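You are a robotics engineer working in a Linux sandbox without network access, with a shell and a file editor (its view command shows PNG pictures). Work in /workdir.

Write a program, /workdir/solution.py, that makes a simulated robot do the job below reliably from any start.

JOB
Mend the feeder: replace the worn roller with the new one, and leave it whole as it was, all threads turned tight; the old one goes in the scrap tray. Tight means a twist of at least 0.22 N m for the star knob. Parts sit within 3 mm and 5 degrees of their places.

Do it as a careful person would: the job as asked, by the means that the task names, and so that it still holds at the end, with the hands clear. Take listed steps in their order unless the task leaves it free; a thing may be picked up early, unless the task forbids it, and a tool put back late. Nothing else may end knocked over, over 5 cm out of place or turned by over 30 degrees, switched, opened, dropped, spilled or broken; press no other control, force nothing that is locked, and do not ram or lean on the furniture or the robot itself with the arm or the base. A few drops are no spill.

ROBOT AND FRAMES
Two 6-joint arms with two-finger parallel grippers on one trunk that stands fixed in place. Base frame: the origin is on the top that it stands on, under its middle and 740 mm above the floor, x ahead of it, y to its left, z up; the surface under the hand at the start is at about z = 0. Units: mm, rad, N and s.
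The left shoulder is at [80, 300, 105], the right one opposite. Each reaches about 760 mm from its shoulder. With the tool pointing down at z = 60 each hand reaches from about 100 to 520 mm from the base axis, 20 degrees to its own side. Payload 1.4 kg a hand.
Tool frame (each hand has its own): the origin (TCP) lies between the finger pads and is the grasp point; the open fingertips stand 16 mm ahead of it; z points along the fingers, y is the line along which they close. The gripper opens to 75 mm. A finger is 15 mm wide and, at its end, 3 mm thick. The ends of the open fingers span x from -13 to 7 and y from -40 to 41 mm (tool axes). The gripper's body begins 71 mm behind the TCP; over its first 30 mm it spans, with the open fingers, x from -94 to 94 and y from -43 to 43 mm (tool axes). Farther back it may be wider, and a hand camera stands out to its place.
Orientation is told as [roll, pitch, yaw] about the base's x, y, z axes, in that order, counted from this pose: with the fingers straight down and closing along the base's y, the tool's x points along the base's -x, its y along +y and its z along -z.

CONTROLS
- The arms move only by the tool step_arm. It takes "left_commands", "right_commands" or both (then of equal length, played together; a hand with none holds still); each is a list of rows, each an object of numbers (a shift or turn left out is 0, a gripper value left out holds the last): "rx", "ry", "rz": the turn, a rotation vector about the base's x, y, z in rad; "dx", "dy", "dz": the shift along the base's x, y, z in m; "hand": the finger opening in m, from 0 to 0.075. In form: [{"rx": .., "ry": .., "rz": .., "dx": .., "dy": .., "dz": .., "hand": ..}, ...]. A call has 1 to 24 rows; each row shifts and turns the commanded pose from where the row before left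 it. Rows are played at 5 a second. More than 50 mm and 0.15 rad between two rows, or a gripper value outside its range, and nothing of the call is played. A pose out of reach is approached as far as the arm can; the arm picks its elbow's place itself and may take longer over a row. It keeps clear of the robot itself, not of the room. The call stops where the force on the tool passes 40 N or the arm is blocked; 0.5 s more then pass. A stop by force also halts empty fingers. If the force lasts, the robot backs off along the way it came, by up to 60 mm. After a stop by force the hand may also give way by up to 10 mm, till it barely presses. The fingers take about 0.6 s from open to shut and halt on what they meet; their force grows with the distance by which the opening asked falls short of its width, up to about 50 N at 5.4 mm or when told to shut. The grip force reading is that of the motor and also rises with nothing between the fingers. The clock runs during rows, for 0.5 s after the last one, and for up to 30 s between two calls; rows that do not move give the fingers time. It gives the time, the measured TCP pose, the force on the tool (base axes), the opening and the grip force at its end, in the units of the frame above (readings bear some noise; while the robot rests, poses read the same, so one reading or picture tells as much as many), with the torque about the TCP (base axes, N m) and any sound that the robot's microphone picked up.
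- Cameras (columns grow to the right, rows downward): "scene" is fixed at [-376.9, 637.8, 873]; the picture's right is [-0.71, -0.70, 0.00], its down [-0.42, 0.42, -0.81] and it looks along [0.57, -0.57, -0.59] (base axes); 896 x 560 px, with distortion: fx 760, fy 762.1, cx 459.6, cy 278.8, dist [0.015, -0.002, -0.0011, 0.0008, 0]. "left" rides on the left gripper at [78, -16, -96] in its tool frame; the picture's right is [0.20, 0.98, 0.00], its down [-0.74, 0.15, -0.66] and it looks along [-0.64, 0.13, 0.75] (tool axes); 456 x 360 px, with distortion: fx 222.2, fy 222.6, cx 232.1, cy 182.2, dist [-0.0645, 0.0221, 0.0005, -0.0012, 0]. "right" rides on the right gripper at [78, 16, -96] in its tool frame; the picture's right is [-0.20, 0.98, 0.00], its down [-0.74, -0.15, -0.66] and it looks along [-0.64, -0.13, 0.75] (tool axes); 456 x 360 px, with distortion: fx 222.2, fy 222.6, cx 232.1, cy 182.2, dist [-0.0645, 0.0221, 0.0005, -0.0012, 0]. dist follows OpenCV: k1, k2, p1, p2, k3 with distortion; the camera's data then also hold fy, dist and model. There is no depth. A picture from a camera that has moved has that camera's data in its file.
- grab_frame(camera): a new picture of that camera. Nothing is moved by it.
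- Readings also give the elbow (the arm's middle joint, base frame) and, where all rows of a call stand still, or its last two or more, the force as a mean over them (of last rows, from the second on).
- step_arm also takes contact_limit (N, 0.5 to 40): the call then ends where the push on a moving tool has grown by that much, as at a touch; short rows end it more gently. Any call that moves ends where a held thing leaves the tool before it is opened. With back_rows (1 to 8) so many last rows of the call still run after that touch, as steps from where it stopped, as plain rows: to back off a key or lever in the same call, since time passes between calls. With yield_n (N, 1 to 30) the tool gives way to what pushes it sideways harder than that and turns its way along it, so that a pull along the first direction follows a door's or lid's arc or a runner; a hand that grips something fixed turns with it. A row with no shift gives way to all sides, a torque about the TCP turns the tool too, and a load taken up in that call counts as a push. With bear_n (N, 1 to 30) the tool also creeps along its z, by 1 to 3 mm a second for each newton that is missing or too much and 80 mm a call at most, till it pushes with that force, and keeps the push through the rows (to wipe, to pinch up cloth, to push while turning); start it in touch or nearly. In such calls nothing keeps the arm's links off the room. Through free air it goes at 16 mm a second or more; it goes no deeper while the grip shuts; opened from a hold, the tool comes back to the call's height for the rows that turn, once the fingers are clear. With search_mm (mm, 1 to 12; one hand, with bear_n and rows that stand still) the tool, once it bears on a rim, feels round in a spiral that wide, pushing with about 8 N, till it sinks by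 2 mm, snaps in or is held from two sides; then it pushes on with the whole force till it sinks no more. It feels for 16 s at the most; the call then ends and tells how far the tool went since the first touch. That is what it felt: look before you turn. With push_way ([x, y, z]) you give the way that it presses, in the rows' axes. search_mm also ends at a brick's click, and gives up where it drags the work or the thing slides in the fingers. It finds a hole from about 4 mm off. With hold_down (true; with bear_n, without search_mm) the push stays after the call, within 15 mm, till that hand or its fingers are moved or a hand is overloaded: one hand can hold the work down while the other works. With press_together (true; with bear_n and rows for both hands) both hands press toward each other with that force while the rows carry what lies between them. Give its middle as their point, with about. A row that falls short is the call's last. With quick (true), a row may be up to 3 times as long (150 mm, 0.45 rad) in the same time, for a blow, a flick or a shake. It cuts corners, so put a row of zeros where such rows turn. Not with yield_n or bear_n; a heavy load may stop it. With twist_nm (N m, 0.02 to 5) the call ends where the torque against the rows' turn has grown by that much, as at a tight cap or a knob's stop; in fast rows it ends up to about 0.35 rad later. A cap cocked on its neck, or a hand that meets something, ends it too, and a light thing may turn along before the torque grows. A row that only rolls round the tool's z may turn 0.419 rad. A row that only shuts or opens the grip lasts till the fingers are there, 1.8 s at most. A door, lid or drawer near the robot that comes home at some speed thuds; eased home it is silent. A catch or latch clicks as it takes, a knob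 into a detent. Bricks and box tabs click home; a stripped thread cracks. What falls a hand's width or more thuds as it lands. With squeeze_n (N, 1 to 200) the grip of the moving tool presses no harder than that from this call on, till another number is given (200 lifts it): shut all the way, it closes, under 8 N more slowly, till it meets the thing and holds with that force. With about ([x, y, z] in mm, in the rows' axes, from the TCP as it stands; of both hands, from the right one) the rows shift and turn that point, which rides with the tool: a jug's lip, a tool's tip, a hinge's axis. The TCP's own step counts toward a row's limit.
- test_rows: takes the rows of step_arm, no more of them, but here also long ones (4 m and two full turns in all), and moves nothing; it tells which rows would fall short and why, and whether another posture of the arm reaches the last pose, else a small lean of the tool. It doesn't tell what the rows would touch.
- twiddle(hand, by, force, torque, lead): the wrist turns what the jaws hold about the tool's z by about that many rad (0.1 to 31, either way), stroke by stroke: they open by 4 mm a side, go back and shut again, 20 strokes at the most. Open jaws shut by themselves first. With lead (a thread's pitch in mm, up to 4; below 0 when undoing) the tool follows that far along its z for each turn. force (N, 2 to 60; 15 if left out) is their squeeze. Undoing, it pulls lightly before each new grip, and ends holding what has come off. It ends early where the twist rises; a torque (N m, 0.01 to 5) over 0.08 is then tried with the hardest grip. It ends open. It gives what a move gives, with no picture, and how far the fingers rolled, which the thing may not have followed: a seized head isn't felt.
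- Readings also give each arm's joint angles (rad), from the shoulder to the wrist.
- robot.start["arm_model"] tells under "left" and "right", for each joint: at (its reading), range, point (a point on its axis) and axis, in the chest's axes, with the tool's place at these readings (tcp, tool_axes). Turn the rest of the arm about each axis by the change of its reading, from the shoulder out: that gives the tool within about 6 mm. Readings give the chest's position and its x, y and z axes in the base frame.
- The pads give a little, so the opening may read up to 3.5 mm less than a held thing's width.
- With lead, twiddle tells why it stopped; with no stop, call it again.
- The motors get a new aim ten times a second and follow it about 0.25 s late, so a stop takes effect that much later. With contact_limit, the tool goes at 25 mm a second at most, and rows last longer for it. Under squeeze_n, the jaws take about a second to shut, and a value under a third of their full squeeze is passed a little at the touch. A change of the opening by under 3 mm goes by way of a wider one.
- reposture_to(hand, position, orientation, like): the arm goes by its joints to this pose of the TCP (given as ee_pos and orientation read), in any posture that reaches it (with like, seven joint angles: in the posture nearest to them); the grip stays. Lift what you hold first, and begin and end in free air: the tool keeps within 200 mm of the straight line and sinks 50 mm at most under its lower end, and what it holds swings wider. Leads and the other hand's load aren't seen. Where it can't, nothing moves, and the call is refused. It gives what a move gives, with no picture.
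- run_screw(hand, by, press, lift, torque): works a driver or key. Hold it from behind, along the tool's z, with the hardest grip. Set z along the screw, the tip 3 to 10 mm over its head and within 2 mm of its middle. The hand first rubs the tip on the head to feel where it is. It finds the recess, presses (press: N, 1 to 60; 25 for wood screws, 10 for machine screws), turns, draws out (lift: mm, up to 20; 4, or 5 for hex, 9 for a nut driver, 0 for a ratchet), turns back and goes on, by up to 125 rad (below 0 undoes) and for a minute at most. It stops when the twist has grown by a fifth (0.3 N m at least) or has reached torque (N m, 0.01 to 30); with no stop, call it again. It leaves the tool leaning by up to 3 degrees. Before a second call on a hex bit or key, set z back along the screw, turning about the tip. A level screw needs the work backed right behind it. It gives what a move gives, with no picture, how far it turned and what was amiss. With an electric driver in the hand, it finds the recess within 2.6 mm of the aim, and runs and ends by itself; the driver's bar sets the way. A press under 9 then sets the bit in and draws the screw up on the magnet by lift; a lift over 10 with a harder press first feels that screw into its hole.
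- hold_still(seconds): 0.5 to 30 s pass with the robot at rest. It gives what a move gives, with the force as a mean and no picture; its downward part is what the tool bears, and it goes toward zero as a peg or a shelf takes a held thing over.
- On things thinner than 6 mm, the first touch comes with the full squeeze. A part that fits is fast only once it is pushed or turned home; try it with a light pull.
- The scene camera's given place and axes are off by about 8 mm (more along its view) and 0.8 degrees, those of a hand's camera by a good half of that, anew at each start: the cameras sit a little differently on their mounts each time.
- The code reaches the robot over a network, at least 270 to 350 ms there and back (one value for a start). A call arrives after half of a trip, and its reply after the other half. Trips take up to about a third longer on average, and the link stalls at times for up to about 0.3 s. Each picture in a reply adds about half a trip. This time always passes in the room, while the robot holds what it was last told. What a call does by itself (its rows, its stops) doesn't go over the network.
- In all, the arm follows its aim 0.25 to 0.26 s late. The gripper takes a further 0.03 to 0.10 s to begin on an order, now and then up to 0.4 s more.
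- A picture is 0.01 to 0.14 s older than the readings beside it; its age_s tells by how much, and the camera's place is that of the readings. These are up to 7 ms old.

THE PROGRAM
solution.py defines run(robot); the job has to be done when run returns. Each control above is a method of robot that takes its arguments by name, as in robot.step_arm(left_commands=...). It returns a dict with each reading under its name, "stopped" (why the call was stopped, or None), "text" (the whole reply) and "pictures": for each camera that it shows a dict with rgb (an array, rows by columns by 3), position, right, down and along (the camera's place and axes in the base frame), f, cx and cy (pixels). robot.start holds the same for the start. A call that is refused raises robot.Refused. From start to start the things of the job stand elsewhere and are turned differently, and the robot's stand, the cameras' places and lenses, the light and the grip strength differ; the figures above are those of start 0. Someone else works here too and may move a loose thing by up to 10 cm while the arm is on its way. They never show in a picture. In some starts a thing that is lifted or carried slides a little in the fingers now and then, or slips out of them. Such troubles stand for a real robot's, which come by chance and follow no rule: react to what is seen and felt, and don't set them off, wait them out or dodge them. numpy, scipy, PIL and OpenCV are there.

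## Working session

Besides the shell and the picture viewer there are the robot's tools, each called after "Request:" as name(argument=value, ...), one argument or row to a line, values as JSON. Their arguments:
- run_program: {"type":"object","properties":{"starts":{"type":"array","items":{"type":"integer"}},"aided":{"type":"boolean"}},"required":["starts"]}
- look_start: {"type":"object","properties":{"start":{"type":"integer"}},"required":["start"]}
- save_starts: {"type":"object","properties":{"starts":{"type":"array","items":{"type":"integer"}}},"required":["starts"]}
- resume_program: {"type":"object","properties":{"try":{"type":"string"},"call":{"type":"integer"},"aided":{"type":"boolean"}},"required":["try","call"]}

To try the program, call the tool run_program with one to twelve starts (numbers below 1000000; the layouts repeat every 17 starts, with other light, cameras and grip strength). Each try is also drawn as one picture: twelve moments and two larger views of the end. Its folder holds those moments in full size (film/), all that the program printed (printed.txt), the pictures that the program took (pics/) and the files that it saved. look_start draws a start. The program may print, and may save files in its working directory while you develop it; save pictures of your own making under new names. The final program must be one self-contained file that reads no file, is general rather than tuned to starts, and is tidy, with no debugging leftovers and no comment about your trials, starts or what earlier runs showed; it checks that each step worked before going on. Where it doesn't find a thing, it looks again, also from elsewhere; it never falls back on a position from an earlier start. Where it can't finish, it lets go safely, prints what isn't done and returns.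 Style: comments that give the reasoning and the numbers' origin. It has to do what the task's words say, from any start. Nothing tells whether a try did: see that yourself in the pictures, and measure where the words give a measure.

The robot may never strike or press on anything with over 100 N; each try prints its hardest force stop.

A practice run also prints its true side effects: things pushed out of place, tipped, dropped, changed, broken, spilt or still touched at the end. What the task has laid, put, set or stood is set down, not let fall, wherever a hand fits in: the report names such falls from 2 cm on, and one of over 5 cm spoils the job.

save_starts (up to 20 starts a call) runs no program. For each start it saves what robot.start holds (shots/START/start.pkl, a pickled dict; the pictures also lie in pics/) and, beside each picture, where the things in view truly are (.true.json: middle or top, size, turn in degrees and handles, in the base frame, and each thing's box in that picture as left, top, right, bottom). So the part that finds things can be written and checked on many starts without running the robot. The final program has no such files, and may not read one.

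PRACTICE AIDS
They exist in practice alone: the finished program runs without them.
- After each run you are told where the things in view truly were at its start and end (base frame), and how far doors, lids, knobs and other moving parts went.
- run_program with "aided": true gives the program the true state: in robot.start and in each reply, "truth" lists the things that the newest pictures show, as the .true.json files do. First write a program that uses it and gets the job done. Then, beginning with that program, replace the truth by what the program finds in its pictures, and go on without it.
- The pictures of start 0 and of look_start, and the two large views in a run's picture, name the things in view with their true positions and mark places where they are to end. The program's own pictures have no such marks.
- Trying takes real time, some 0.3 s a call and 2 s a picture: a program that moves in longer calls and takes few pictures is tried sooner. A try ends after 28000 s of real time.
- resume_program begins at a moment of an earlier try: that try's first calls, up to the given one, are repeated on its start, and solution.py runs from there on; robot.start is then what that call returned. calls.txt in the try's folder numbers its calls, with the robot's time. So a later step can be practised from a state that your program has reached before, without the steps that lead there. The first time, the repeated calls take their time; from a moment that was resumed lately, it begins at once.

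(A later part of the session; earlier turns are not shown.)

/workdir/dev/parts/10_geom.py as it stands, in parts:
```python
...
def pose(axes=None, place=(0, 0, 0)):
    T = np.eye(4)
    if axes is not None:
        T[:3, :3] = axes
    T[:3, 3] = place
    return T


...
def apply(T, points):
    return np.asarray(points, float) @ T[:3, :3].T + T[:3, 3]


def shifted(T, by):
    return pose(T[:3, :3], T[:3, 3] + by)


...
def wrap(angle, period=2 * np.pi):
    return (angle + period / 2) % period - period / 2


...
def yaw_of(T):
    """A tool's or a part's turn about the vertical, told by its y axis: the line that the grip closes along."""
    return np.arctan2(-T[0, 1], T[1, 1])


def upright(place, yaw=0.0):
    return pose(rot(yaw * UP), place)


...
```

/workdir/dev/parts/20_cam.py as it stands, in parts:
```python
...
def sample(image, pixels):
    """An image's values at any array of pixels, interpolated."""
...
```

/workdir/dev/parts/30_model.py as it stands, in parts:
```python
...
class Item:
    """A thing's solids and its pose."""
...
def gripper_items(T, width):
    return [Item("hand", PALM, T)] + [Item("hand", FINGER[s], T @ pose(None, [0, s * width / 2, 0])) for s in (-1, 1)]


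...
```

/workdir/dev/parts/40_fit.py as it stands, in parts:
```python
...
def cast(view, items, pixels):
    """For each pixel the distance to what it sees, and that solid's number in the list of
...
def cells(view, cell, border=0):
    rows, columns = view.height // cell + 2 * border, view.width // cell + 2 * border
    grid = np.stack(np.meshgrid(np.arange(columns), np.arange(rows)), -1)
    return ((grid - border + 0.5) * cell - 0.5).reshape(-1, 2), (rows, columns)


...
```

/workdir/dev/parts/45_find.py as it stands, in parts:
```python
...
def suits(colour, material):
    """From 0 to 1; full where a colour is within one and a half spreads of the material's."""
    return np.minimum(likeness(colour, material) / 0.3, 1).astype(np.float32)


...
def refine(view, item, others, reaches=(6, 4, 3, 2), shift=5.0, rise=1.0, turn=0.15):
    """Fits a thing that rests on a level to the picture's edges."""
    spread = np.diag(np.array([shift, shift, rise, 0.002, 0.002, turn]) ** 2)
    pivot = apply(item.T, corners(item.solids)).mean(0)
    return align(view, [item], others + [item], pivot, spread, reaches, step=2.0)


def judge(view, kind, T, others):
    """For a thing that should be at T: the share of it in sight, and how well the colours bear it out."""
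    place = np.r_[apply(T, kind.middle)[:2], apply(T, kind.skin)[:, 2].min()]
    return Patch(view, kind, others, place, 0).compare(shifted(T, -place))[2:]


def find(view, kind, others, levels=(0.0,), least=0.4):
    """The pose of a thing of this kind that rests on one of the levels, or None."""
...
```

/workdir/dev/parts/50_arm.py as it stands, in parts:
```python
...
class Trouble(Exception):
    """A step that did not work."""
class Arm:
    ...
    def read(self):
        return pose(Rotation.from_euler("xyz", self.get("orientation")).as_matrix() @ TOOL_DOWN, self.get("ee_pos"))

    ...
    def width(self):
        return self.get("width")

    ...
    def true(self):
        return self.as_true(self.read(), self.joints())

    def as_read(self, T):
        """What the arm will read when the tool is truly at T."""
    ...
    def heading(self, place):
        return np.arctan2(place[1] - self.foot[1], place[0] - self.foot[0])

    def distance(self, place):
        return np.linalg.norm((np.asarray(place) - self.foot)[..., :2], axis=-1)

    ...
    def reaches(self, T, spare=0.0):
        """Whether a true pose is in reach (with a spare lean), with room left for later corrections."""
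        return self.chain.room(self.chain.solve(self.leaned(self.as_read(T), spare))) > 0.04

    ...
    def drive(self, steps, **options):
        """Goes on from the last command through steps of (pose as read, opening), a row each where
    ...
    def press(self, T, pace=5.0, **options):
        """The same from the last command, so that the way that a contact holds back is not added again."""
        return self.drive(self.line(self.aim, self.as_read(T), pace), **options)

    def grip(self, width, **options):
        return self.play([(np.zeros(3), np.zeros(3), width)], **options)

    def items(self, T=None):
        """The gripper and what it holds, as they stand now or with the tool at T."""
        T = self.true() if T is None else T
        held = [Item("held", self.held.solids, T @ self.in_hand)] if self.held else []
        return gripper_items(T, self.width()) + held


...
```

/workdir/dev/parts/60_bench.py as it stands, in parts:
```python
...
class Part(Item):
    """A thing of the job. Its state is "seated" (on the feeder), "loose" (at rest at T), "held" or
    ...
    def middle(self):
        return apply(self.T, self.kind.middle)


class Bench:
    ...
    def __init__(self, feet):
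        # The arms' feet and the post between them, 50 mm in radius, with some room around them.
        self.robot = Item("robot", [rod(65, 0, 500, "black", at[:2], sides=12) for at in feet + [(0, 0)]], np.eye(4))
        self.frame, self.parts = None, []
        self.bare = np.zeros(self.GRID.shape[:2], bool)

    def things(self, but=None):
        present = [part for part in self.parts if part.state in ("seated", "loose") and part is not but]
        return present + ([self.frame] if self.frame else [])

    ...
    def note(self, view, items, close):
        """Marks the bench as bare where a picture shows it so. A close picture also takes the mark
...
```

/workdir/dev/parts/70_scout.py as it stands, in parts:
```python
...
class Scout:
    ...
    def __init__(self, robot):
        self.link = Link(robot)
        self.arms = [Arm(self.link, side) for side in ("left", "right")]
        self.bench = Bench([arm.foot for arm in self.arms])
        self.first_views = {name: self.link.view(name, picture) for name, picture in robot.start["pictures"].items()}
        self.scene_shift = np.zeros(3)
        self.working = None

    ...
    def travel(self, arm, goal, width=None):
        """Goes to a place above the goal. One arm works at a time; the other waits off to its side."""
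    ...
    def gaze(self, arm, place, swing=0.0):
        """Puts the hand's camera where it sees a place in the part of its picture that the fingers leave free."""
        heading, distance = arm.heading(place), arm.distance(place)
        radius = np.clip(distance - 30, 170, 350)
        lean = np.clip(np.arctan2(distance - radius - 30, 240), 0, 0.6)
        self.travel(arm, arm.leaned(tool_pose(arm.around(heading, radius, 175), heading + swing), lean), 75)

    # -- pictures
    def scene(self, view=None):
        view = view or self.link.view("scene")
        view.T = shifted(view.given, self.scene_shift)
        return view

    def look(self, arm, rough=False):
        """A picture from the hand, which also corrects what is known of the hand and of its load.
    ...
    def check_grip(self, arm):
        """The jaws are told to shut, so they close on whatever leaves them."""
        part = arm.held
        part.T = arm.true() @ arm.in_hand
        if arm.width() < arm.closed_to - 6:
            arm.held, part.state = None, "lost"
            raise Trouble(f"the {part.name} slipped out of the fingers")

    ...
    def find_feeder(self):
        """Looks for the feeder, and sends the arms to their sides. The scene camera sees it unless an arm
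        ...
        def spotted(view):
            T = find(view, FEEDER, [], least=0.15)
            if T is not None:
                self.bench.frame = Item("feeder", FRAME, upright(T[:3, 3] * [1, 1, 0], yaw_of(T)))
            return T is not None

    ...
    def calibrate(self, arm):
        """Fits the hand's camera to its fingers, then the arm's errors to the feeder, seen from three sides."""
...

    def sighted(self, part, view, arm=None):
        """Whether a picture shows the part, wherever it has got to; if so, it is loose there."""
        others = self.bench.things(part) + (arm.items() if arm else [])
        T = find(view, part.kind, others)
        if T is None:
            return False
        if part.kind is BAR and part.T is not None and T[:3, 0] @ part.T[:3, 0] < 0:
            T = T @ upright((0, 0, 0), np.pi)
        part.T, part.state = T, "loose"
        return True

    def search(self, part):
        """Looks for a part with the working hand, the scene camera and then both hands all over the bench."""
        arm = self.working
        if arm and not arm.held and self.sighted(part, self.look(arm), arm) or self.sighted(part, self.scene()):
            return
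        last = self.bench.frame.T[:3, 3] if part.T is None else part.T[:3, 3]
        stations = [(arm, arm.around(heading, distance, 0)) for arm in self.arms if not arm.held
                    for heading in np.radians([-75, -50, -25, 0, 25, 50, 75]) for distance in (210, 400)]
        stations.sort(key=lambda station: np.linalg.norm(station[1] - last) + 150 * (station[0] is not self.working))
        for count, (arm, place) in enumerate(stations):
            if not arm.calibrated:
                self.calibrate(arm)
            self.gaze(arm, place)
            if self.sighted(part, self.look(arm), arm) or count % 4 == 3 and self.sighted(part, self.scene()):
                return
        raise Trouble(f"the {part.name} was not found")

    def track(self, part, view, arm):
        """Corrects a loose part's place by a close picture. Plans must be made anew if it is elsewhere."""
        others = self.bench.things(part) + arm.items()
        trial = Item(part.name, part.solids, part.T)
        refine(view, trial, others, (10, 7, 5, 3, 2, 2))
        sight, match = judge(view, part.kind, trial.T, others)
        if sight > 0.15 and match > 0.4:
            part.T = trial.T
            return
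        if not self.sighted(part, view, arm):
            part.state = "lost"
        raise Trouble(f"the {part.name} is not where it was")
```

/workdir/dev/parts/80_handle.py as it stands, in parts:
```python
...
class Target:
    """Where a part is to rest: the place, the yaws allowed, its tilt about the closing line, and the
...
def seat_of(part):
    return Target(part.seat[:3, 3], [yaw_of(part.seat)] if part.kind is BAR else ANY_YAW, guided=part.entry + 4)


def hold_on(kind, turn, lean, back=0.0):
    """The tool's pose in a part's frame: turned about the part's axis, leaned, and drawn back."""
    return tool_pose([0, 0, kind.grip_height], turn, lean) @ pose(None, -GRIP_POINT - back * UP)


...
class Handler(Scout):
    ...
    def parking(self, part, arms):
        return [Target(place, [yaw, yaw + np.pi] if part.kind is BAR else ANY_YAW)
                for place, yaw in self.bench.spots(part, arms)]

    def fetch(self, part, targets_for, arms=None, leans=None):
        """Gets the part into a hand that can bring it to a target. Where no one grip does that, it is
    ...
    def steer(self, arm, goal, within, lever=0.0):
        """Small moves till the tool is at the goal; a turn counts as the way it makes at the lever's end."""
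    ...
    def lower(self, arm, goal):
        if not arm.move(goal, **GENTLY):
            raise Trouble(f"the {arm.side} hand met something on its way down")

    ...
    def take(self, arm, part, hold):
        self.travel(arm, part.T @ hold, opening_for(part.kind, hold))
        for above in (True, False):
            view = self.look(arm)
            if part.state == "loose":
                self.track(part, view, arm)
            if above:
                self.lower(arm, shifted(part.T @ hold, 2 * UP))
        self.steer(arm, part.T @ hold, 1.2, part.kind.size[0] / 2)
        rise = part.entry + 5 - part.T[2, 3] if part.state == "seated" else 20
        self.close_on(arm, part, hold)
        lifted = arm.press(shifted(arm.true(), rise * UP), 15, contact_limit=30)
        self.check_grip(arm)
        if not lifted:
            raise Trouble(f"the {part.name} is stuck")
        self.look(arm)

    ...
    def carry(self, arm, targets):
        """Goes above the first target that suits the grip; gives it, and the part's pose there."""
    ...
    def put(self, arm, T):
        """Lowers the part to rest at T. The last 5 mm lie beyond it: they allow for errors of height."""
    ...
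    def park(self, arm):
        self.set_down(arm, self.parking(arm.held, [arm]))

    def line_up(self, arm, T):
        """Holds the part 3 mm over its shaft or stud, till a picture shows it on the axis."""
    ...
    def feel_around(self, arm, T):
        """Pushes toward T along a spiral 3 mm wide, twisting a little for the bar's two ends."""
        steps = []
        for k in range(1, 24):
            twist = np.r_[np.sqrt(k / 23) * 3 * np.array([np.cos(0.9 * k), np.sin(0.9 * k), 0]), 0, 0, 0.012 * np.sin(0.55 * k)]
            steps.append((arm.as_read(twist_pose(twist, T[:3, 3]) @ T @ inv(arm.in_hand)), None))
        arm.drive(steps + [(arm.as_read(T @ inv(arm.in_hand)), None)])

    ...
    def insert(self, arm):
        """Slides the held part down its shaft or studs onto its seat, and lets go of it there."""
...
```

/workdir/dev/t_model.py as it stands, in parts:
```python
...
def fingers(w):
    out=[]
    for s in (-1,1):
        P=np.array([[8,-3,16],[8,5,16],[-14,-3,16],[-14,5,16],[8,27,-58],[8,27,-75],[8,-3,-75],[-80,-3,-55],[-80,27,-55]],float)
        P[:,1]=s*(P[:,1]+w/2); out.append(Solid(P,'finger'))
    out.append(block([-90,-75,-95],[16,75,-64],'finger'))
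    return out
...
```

```bash
cd /workdir/dev/parts; python3 - <<'E'
s=open('70_scout.py').read()
s=s.replace('''heading + swing), lean), 75)''','''heading + swing), lean),
                    None if arm.held else 75)''')
s=s.replace('''        if arm and not arm.held and self.sighted(part, self.look(arm), arm) or self.sighted(part, self.scene()):''','''        if arm and self.sighted(part, self.look(arm), arm) or self.sighted(part, self.scene()):''')
s=s.replace('''for arm in self.arms if not arm.held
''','''for arm in self.arms
''')
a=s.index('    def track(')
s=s[:a]+'''    def track(self, part, view, arm):
        """Corrects a loose part's place by a close picture. False if it is not about where it was."""
        others = self.bench.things(part) + arm.items()
        trial = Item(part.name, part.solids, part.T)
        refine(view, trial, others, (10, 7, 5, 3, 2, 2))
        sight, match = judge(view, part.kind, trial.T, others)
        if sight > 0.15 and match > 0.4:
            part.T = trial.T
            return True
        if not self.sighted(part, view, arm):
            part.state = "lost"
        return False
'''
s=s.replace('''                self.bench.frame = Item("feeder", FRAME, upright(T[:3, 3] * [1, 1, 0], yaw_of(T)))''','''                self.bench.set_feeder(upright(T[:3, 3] * [1, 1, 0], yaw_of(T)))''')
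open('70_scout.py','w').write(s)
s=open('80_handle.py').read()
s=s.replace('''            if part.state == "loose":
                self.track(part, view, arm)
''','''            if part.state == "loose" and not self.track(part, view, arm):
                raise Trouble(f"the {part.name} is not where it was")
''')
open('80_handle.py','w').write(s)
s=open('60_bench.py').read()
s=s.replace('''    def things(self, but=None):''','''    def set_feeder(self, T):
        """Takes the feeder to stand at T, whole."""
        self.frame = Item("feeder", FRAME, T)
        self.rollers = [Part("roller", ROLLER, T @ seat, SHAFT_TOP) for seat in ROLLER_SEATS]
        self.collars = [Part("collar", COLLAR, T @ seat, SHAFT_TOP) for seat in COLLAR_SEATS]
        self.bar = Part("bar", BAR, T @ BAR_SEATS[0], STUD_TOP)
        self.knobs = [Part(f"{side} knob", KNOB, T @ seat, STUD_TOP) for side, seat in zip(("right", "left"), KNOB_SEATS)]
        self.parts = self.rollers + self.collars + [self.bar] + self.knobs

    def things(self, but=None):''')
s=s.replace('''        self.frame, self.parts = None, []
''','''        self.frame, self.bar, self.rollers, self.collars, self.knobs, self.parts = None, None, [], [], [], []
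''')
open('60_bench.py','w').write(s)
E
cat > 85_knob.py <<'E'


# ---------------------------------------------------------------- the star knobs

PITCH, THREAD_TOP = 1.25, 105.0      # M8; a knob takes the thread with its underside at this height
LOBE = np.pi / 3
# Openings (mm): clear of the lobes (38 across); 20 N on the flats between them (32.5 across); full force.
CLEAR, LIGHT, FIRM = 48, 30, 0
FAST, SLOW = np.radians(18), np.radians(7.5)      # a row's turn
TIGHT = 0.36      # N m over the wrist's own friction: the 0.22 that is asked for, and room for the reading's errors


class Winder:
    """Turns a knob on its stud with one hand, stroke by stroke. Yaws count from the arm's heading and
    stay within +-half; over 0 undoes. The hand follows the thread's pitch."""

    def __init__(self, arm, knob, lean, half):
        self.arm, self.knob, self.lean, self.half = arm, knob, lean, half
        self.heading, self.hold = arm.heading(knob.seat[:3, 3]), hold_on(KNOB, 0, lean)

    def knob_at(self, yaw, z):
        return upright(np.r_[self.knob.seat[:2, 3], z], self.heading + yaw)

    def height(self):
        return self.knob.T[2, 3]

    def yaw(self):
        return wrap(yaw_of(self.arm.true()) - self.heading)

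    def feasible(self):
        """The pads put up with 2 degrees of lean in a stroke; a knob that is put on does not."""
        return (self.arm.reaches(self.knob_at(0.45, STUD_TOP + 4) @ self.hold) and
                all(self.arm.reaches(self.knob_at(yaw, THREAD_TOP) @ self.hold, spare=0.035)
                    for yaw in np.linspace(-self.half, self.half, 5)))

    def sweep(self, start, end, pace, width, pitch=0.0):
        count = int(np.ceil(abs(end - start) / pace - 0.05))
        return [(self.arm.as_read(self.knob_at(yaw, self.height() + pitch * (yaw - start) / (2 * np.pi)) @ self.hold), width)
                for yaw in np.linspace(start, end, max(count, 1) + 1)[1:]]

    def turned(self, start):
        """Books the turn that the knob has made with the fingers."""
        end = self.yaw()
        self.knob.T = self.knob_at(end, self.height() + PITCH * (end - start) / (2 * np.pi))

    def stroke(self, way, width, pace, **stop):
        """Opens, swings back to the farthest pair of flats, shuts and turns. False if it was stopped."""
        now, flats = self.yaw(), wrap(yaw_of(self.knob.T) - self.heading)
        start = flats - way * LOBE * np.floor((way * flats + self.half) / LOBE + 0.15)
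        back = self.sweep(now, start, np.radians(22.5), CLEAR)
        # The arm trails its rows by 0.25 s: two rows at rest let it arrive, two more let the fingers shut.
        regrip = self.sweep(now, now, pace, CLEAR) + back + back[-1:] * 2 + [(back[-1][0], width)] * 2
        turn = self.sweep(start, way * self.half, pace, width, PITCH)
        if len(regrip + turn) > 24:
            self.arm.drive(regrip, quick=True)
            regrip = []
        done = self.arm.drive(regrip + turn, quick=True, **stop)
        if self.arm.width() < 26:
            raise Trouble(f"the fingers missed the {self.knob.name}")
        self.turned(start)
        return done

    def pulls_off(self):
        """A pull of 16 mm, about 13 N: on the thread the hand rises by 1 or 2 mm, else nearly all the way."""
        before = self.arm.true()
        self.arm.press(shifted(before, 16 * UP), 8)
        if self.arm.true()[2, 3] - before[2, 3] > 5:
            return True
        self.arm.press(before, 16)
        return False

    def twist(self):
        return self.arm.get("ft_torque")[2]

    def wring(self, goal):
        """Goes on in steps of 5 degrees (about 0.1 N m each) till the twist reads the goal."""
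        start = yaw = self.yaw()
        while self.twist() < goal and yaw > max(-self.half - 0.3, start - 0.9):
            yaw -= np.radians(5)
            self.arm.drive(self.sweep(yaw, yaw, SLOW, FIRM) * 3)
        self.turned(start)
        return self.twist() >= goal


class Fitter(Handler):
    """Takes the knobs off and puts them on."""

    def winder(self, knob):
        """The nearest arm that can turn the knob, with the longest stroke and the least lean."""
        for arm in sorted(self.arms, key=lambda arm: arm.distance(knob.seat[:3, 3])):
            for half, lean in [(half, lean) for half in np.radians([90, 60, 30]) for lean in (0, 0.09, 0.17, 0.26, 0.35)]:
                winder = Winder(arm, knob, lean, half)
                if winder.feasible():
                    if arm.calibrated:
                        return winder
                    self.calibrate(arm)      # its reach is known only then
                    return self.winder(knob)
        raise Trouble(f"no hand can turn the {knob.name}")

    def sight_knob(self, winder):
        """Finds how the lobes stand, and how high the knob is on its stud."""
        arm, knob = winder.arm, winder.knob
        view, others, best = self.look(arm), self.bench.things(knob) + arm.items(), (0.3, knob.T)
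        for turn in (0, LOBE / 3, -LOBE / 3):
            trial = Item(knob.name, knob.solids, knob.T @ upright((0, 0, 0), turn))
            fit = refine(view, trial, others, (5, 4, 3, 2), shift=0.5, rise=1.0, turn=0.3)
            best = max(best, (fit.share, trial.T), key=lambda found: found[0])
        knob.T = winder.knob_at(yaw_of(best[1]) - winder.heading, knob.T[2, 3])
        return best[1][2, 3]

    def straddle(self, winder, way):
        """Brings the open fingers down beside the knob, at the start of a stroke."""
        goal = winder.knob_at(-way * (winder.half - 0.3), winder.height()) @ winder.hold
        self.travel(winder.arm, goal, CLEAR + 6)
        self.look(winder.arm)
        self.lower(winder.arm, goal)
        self.sight_knob(winder)
        self.steer(winder.arm, goal, 1.2)

    def wind(self, winder, way, width, pace, **stop):
        done = winder.stroke(way, width, pace, **stop)
        if winder.arm.width() > 33.8:      # the pads lie on the lobes, so the knob's turn is not the hand's
            self.sight_knob(winder)
        return done

    def unscrew(self, knob):
        """Ends with the knob in the hand. From 0.6 turns before the thread's end each stroke ends in a pull."""
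        winder = self.winder(knob)
        arm, per_stroke = winder.arm, PITCH * winder.half / np.pi
        self.straddle(winder, 1)
        self.wind(winder, 1, FIRM, 1.6 * SLOW)
        while winder.height() < THREAD_TOP + 4 * PITCH:
            near_end = winder.height() + per_stroke > THREAD_TOP - 1.0 * PITCH
            self.wind(winder, 1, FIRM if near_end else LIGHT, FAST)
            in_hand = inv(arm.true()) @ knob.T
            if near_end and winder.pulls_off():
                arm.held, arm.closed_to, knob.state = knob, arm.width(), "held"
                arm.in_hand = arm.taken_as = pose(in_hand[:3, :3], inv(winder.hold)[:3, 3])
                self.look(arm)
                return
        raise Trouble(f"the {knob.name} does not come off")

    def start_thread(self, winder):
        """Sets the held knob on the stud and turns it in under a light push, till a pull cannot lift it."""
        arm, knob = winder.arm, winder.knob
        _, T = self.carry(arm, [self.stud(winder)])
        for attempt in range(3):
            self.line_up(arm, T)
            pushed = shifted(T, (THREAD_TOP - 5 - T[2, 3]) * UP)
            arm.press(pushed @ inv(arm.in_hand), 3)
            if attempt:
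                self.feel_around(arm, pushed)
            start = winder.yaw()
            arm.drive([(arm.as_read(pushed @ upright((0, 0, 0), -turn) @ inv(arm.in_hand)), None)
                       for turn in np.arange(SLOW, start + winder.half + 0.01, SLOW)], twist_nm=0.25)
            self.check_grip(arm)
            if not winder.pulls_off():
                arm.held, knob.state = None, "seated"
                knob.T = winder.knob_at(yaw_of(knob.T) - winder.heading,
                                        THREAD_TOP - 0.4 + PITCH * (winder.yaw() - start) / (2 * np.pi))
                return
            self.travel(arm, T @ inv(arm.in_hand))
        raise Trouble(f"the {knob.name} does not take the thread")

    @staticmethod
    def stud(winder):
        return Target(winder.knob.seat[:3, 3], winder.heading + 0.45 + LOBE * np.arange(6), guided=STUD_TOP + 4)

    def screw_on(self, knob):
        winder = self.winder(knob)
        arm, per_stroke, friction = winder.arm, PITCH * winder.half / np.pi, [0.07]
        if knob.state == "seated":
            self.straddle(winder, -1)
        else:
            self.fetch(knob, lambda arm: [self.stud(winder)], [arm], [winder.lean])
            self.start_thread(winder)
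        while winder.height() > KNOB_SEAT - 3 * PITCH:
            # A fast stroke would overrun the stop on torque, so the last 0.3 turns and more are slow.
            if winder.height() - per_stroke > KNOB_SEAT + 0.3 * PITCH:
                free = self.wind(winder, -1, LIGHT, FAST, twist_nm=0.3)
            else:
                free = self.wind(winder, -1, FIRM, SLOW, twist_nm=0.2)
            if free and winder.twist() < np.median(friction) + 0.2:
                friction.append(winder.twist())
            elif winder.wring(np.median(friction) + TIGHT):
                arm.press(arm.true())
                arm.grip(CLEAR + 6)
                knob.T = shifted(knob.T, max(KNOB_SEAT - winder.height(), 0) * UP)
                if max(winder.height(), self.sight_knob(winder)) < KNOB_SEAT + 2:
                    return
                self.unscrew(knob)
                raise Trouble(f"the {knob.name} jammed before it met the bar")
        raise Trouble(f"the {knob.name} does not get tight")
E
cat > 90_job.py <<'E'


# ---------------------------------------------------------------- the job

class Job(Fitter):

    def __init__(self, robot):
        super().__init__(robot)
        self.new, self.tray = Part("new roller", ROLLER, entry=SHAFT_TOP), Part("scrap tray", TRAY)
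        self.worn = self.collar = None

    def survey(self):
        """Finds the feeder, its worn roller, the new one, the tray, and the bare bench between them."""
        self.find_feeder()
        bench = self.bench
        arm = min(self.arms, key=lambda arm: arm.distance(bench.frame.T[:3, 3]))
        views = self.calibrate(arm)
        shaft = self.worn_shaft(views, arm)
        # The scene camera put the feeder up to 30 mm off. The arm has measured by how much.
        shift = -np.r_[arm.errors[4:6], 0]
        arm.errors[4:6] = 0
        self.scene_shift = self.scene_shift + shift
        bench.set_feeder(shifted(bench.frame.T, shift))
        self.collar, self.new.seat = bench.collars[shaft], bench.rollers[shaft].seat
        self.worn = bench.parts[shaft] = Part("worn roller", WORN, self.new.seat, SHAFT_TOP)
        bench.parts += [self.new, self.tray]
        for view in views:
            view.T = shifted(view.T, shift)
        views = [(view, gripper_items(view.T @ inv(arm.mount), 75)) for view in views]
        views += [(self.scene(), []), (self.scene(self.first_views["scene"]), [])]
        for view, hand in views:
            bench.note(view, bench.things() + hand, close=False)
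        for part in (self.new, self.tray):
            if not any(self.sighted(part, view, hand) for view, hand in views):
                self.search(part)

    def worn_shaft(self, views, arm):
        """The sound rollers are blue; the worn one is not."""
        blue = [[] for _ in SHAFTS]
        for view in views:
            pixels, _ = cells(view, 2)
            _, seen, pairs = cast(view, self.bench.things() + gripper_items(view.T @ inv(arm.mount), 75), pixels)
            for values, roller in zip(blue, self.bench.rollers):
                values += list(suits(sample(view.colour, pixels[seen == pairs.index((roller, roller.solids[0]))]), "blue"))
        shares = np.array([np.mean(values) if len(values) > 20 else np.nan for values in blue])
        if (shares < 0.3).sum() != 1:
            raise Trouble("the worn roller cannot be told from the others")
        return int(np.nanargmin(shares))

    def holder(self):
        return next((arm for arm in self.arms if arm.held), None)

    def take_off(self, part):
        """Off the feeder and onto a free place of the bench."""
        if part.state == "seated" and part.kind is KNOB:
            self.unscrew(part)
        elif part.state == "seated":
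            self.fetch(part, lambda arm: self.parking(part, [arm]))
        if part.state == "held":
            self.park(self.holder())
        if part.state == "lost":
            self.search(part)

    def in_tray(self, _arm=None):
        """Places on the tray's floor that leave room for the fingers, the middle first."""
        return [Target(apply(self.tray.T, [x, y, TRAY_FLOOR])) for x, y in ((0, 0), (18, 18), (18, -18), (-18, 18), (-18, -18))]

    def scrapped(self):
        return (self.worn.state == self.tray.state == "loose"
                and np.abs(apply(inv(self.tray.T), self.worn.middle())[:2]).max() < 50)

    def scrap(self, part):
        for thing in (self.tray, part):
            if thing.state == "lost":
                self.search(thing)
        if self.scrapped():
            return
        arm = self.fetch(part, self.in_tray)
        for _ in range(4):
            _, T = self.carry(arm, self.in_tray())
            was = self.tray.T
            if self.track(self.tray, self.look(arm), arm):
                self.put(arm, shifted(T, (self.tray.T - was)[:3, 3] * [1, 1, 0]))
                break
            if self.tray.state == "lost":
                self.search(self.tray)
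        if not self.scrapped():
            raise Trouble("the worn roller is not seen in the tray")

    def put_on(self, part):
        if part.kind is KNOB:
            self.screw_on(part)
        elif part.state != "seated":
            self.insert(self.fetch(part, lambda arm: [seat_of(part)]))

    def let_loose(self):
        """After a trouble: notes what has left the fingers, and opens those that are shut on something fixed."""
        for arm in self.arms:
            try:
                if arm.held:
                    self.check_grip(arm)
            except Trouble as trouble:
                print(trouble)
            if not arm.held and arm.width() < 70 and (arm.width() < 5 or arm.get("finger_force") > 5):
                arm.press(arm.true())
                arm.grip(max(arm.width() + 18, CLEAR))

    def see_through(self, step, *parts):
        """Each step goes on from whatever state it finds, so after a trouble it is simply begun again."""
        for tries_left in range(5, -1, -1):
            try:
                return step(*parts)
            except Trouble as trouble:
                print(trouble)
                self.let_loose()
                if not tries_left:
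                    raise

    def withdraw(self):
        """Sets down what is still held and takes the hands away."""
        if self.holder():
            self.see_through(lambda: self.holder() and self.park(self.holder()))
        if self.working:
            self.see_through(self.rest, self.working)

    def steps(self):
        knobs, bar = self.bench.knobs[::-1], self.bench.bar
        steps = [(f"take off the {part.name}", self.take_off, part) for part in knobs + [bar, self.collar]]
        steps.append(("put the worn roller in the scrap tray", self.scrap, self.worn))
        return steps + [(f"put on the {part.name}", self.put_on, part) for part in [self.new, self.collar, bar] + knobs[::-1]]


def run(robot):
    job, left = Job(robot), [("mend the feeder", None, None)]
    try:
        job.survey()
        left = job.steps()
        while left:
            job.see_through(*left[0][1:])
            print("done:", left.pop(0)[0])
    except Trouble as trouble:
        print(f"giving up, as {trouble}; not done:", ", ".join(text for text, _, _ in left))
    try:
        job.withdraw()
    except Trouble as trouble:
        print("the hands are not clear:", trouble)
E
python3 - <<'E'
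s=open('70_scout.py').read()
s=s.replace('''    def sighted(self, part, view, arm=None):
        """Whether a picture shows the part, wherever it has got to; if so, it is loose there."""
        others = self.bench.things(part) + (arm.items() if arm else [])
        T = find(view, part.kind, others)''','''    def sighted(self, part, view, hand=()):
        """Whether a picture shows the part, wherever it has got to; if so, it is loose there."""
        T = find(view, part.kind, self.bench.things(part) + list(hand))''')
s=s.replace("self.sighted(part, self.look(arm), arm)","self.sighted(part, self.look(arm), arm.items())").replace("self.sighted(part, view, arm)","self.sighted(part, view, arm.items())")
open('70_scout.py','w').write(s)
E
grep -n "slip\|slid" /workdir/runs/*/printed.txt | head; cat /workdir/runs/012_start9/calls.txt | head -20; sed -n 1,12p /workdir/runs/008_start9/printed.txt
```

```text
1 1.2 s step_arm
2 3.2 s step_arm
3 4.7 s step_arm
4 5.0 s grab_frame
5 6.6 s step_arm
6 7.0 s grab_frame
7 8.6 s step_arm
8 9.0 s grab_frame
9 13.1 s step_arm
10 13.4 s grab_frame
11 14.7 s step_arm
12 15.0 s grab_frame
13 16.4 s step_arm
14 16.7 s grab_frame
15 18.0 s step_arm
16 18.3 s grab_frame
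17 22.5 s step_arm
18 26.2 s step_arm
19 26.5 s grab_frame
20 30.7 s step_arm
mount [ 78.91 -12.78 -91.97] 0.8166666666666667
  look first 0.93 450 corr [-1.35 -1.1   0.63] [-0.35 -1.95  1.61] true [293.85 299.1  170.33] [-0.37 -1.55  1.33]
  look 160 0.89 317 corr [ 1.18  0.52 -0.4 ] [-0.35 -0.38  0.07] true [325.76 415.63 159.79] [  0.23  -0.72 -89.44]
  look 140 0.89 342 corr [-0.22 -0.05 -0.28] [-0.06 -0.07  0.02] true [320.14 415.21 139.  ] [ -0.16  -0.43 -90.22]
  look 125 0.88 330 corr [-0.21  0.72  0.  ] [-0.02  0.07  0.16] true [318.94 416.08 126.26] [  0.11   0.22 -89.93]
  look 119 0.88 324 corr [-0.01  0.1   0.06] [ 0.01 -0.05  0.06] true [319.45 416.16 120.87] [  0.22   0.17 -89.89]
turn 0 22.5 [319.7, 412.0, 118.6] [0.037, -0.005, 1.531] F [3.5, 3.1, 4.1] M [-0.1, 0.11, -0.1] w 32.2 20.8 stop None
  over 0.6480892990638409
back 26.2 [323.3, 411.8, 116.1] [-0.042, 0.004, -1.599] F [0.2, -1.2, -0.3] M [0.0, -0.02, 0.05] w 50.2 0.1 stop None
  look back 0.84 267 corr [-0.08 -0.42  0.14] [-0.01  0.02 -0.19] true [321.48 414.59 117.68] [ -0.1   -0.01 -89.92]
   KNOB ([320.0, 415.0, 111.0], 89.0, 0)
turn 1 30.7 [320.0, 412.4, 116.9] [0.035, 0.002, 1.527] F [0.3, 1.6, 1.9] M [-0.08, -0.19, -0.06] w 32.2 20.3 stop None
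```

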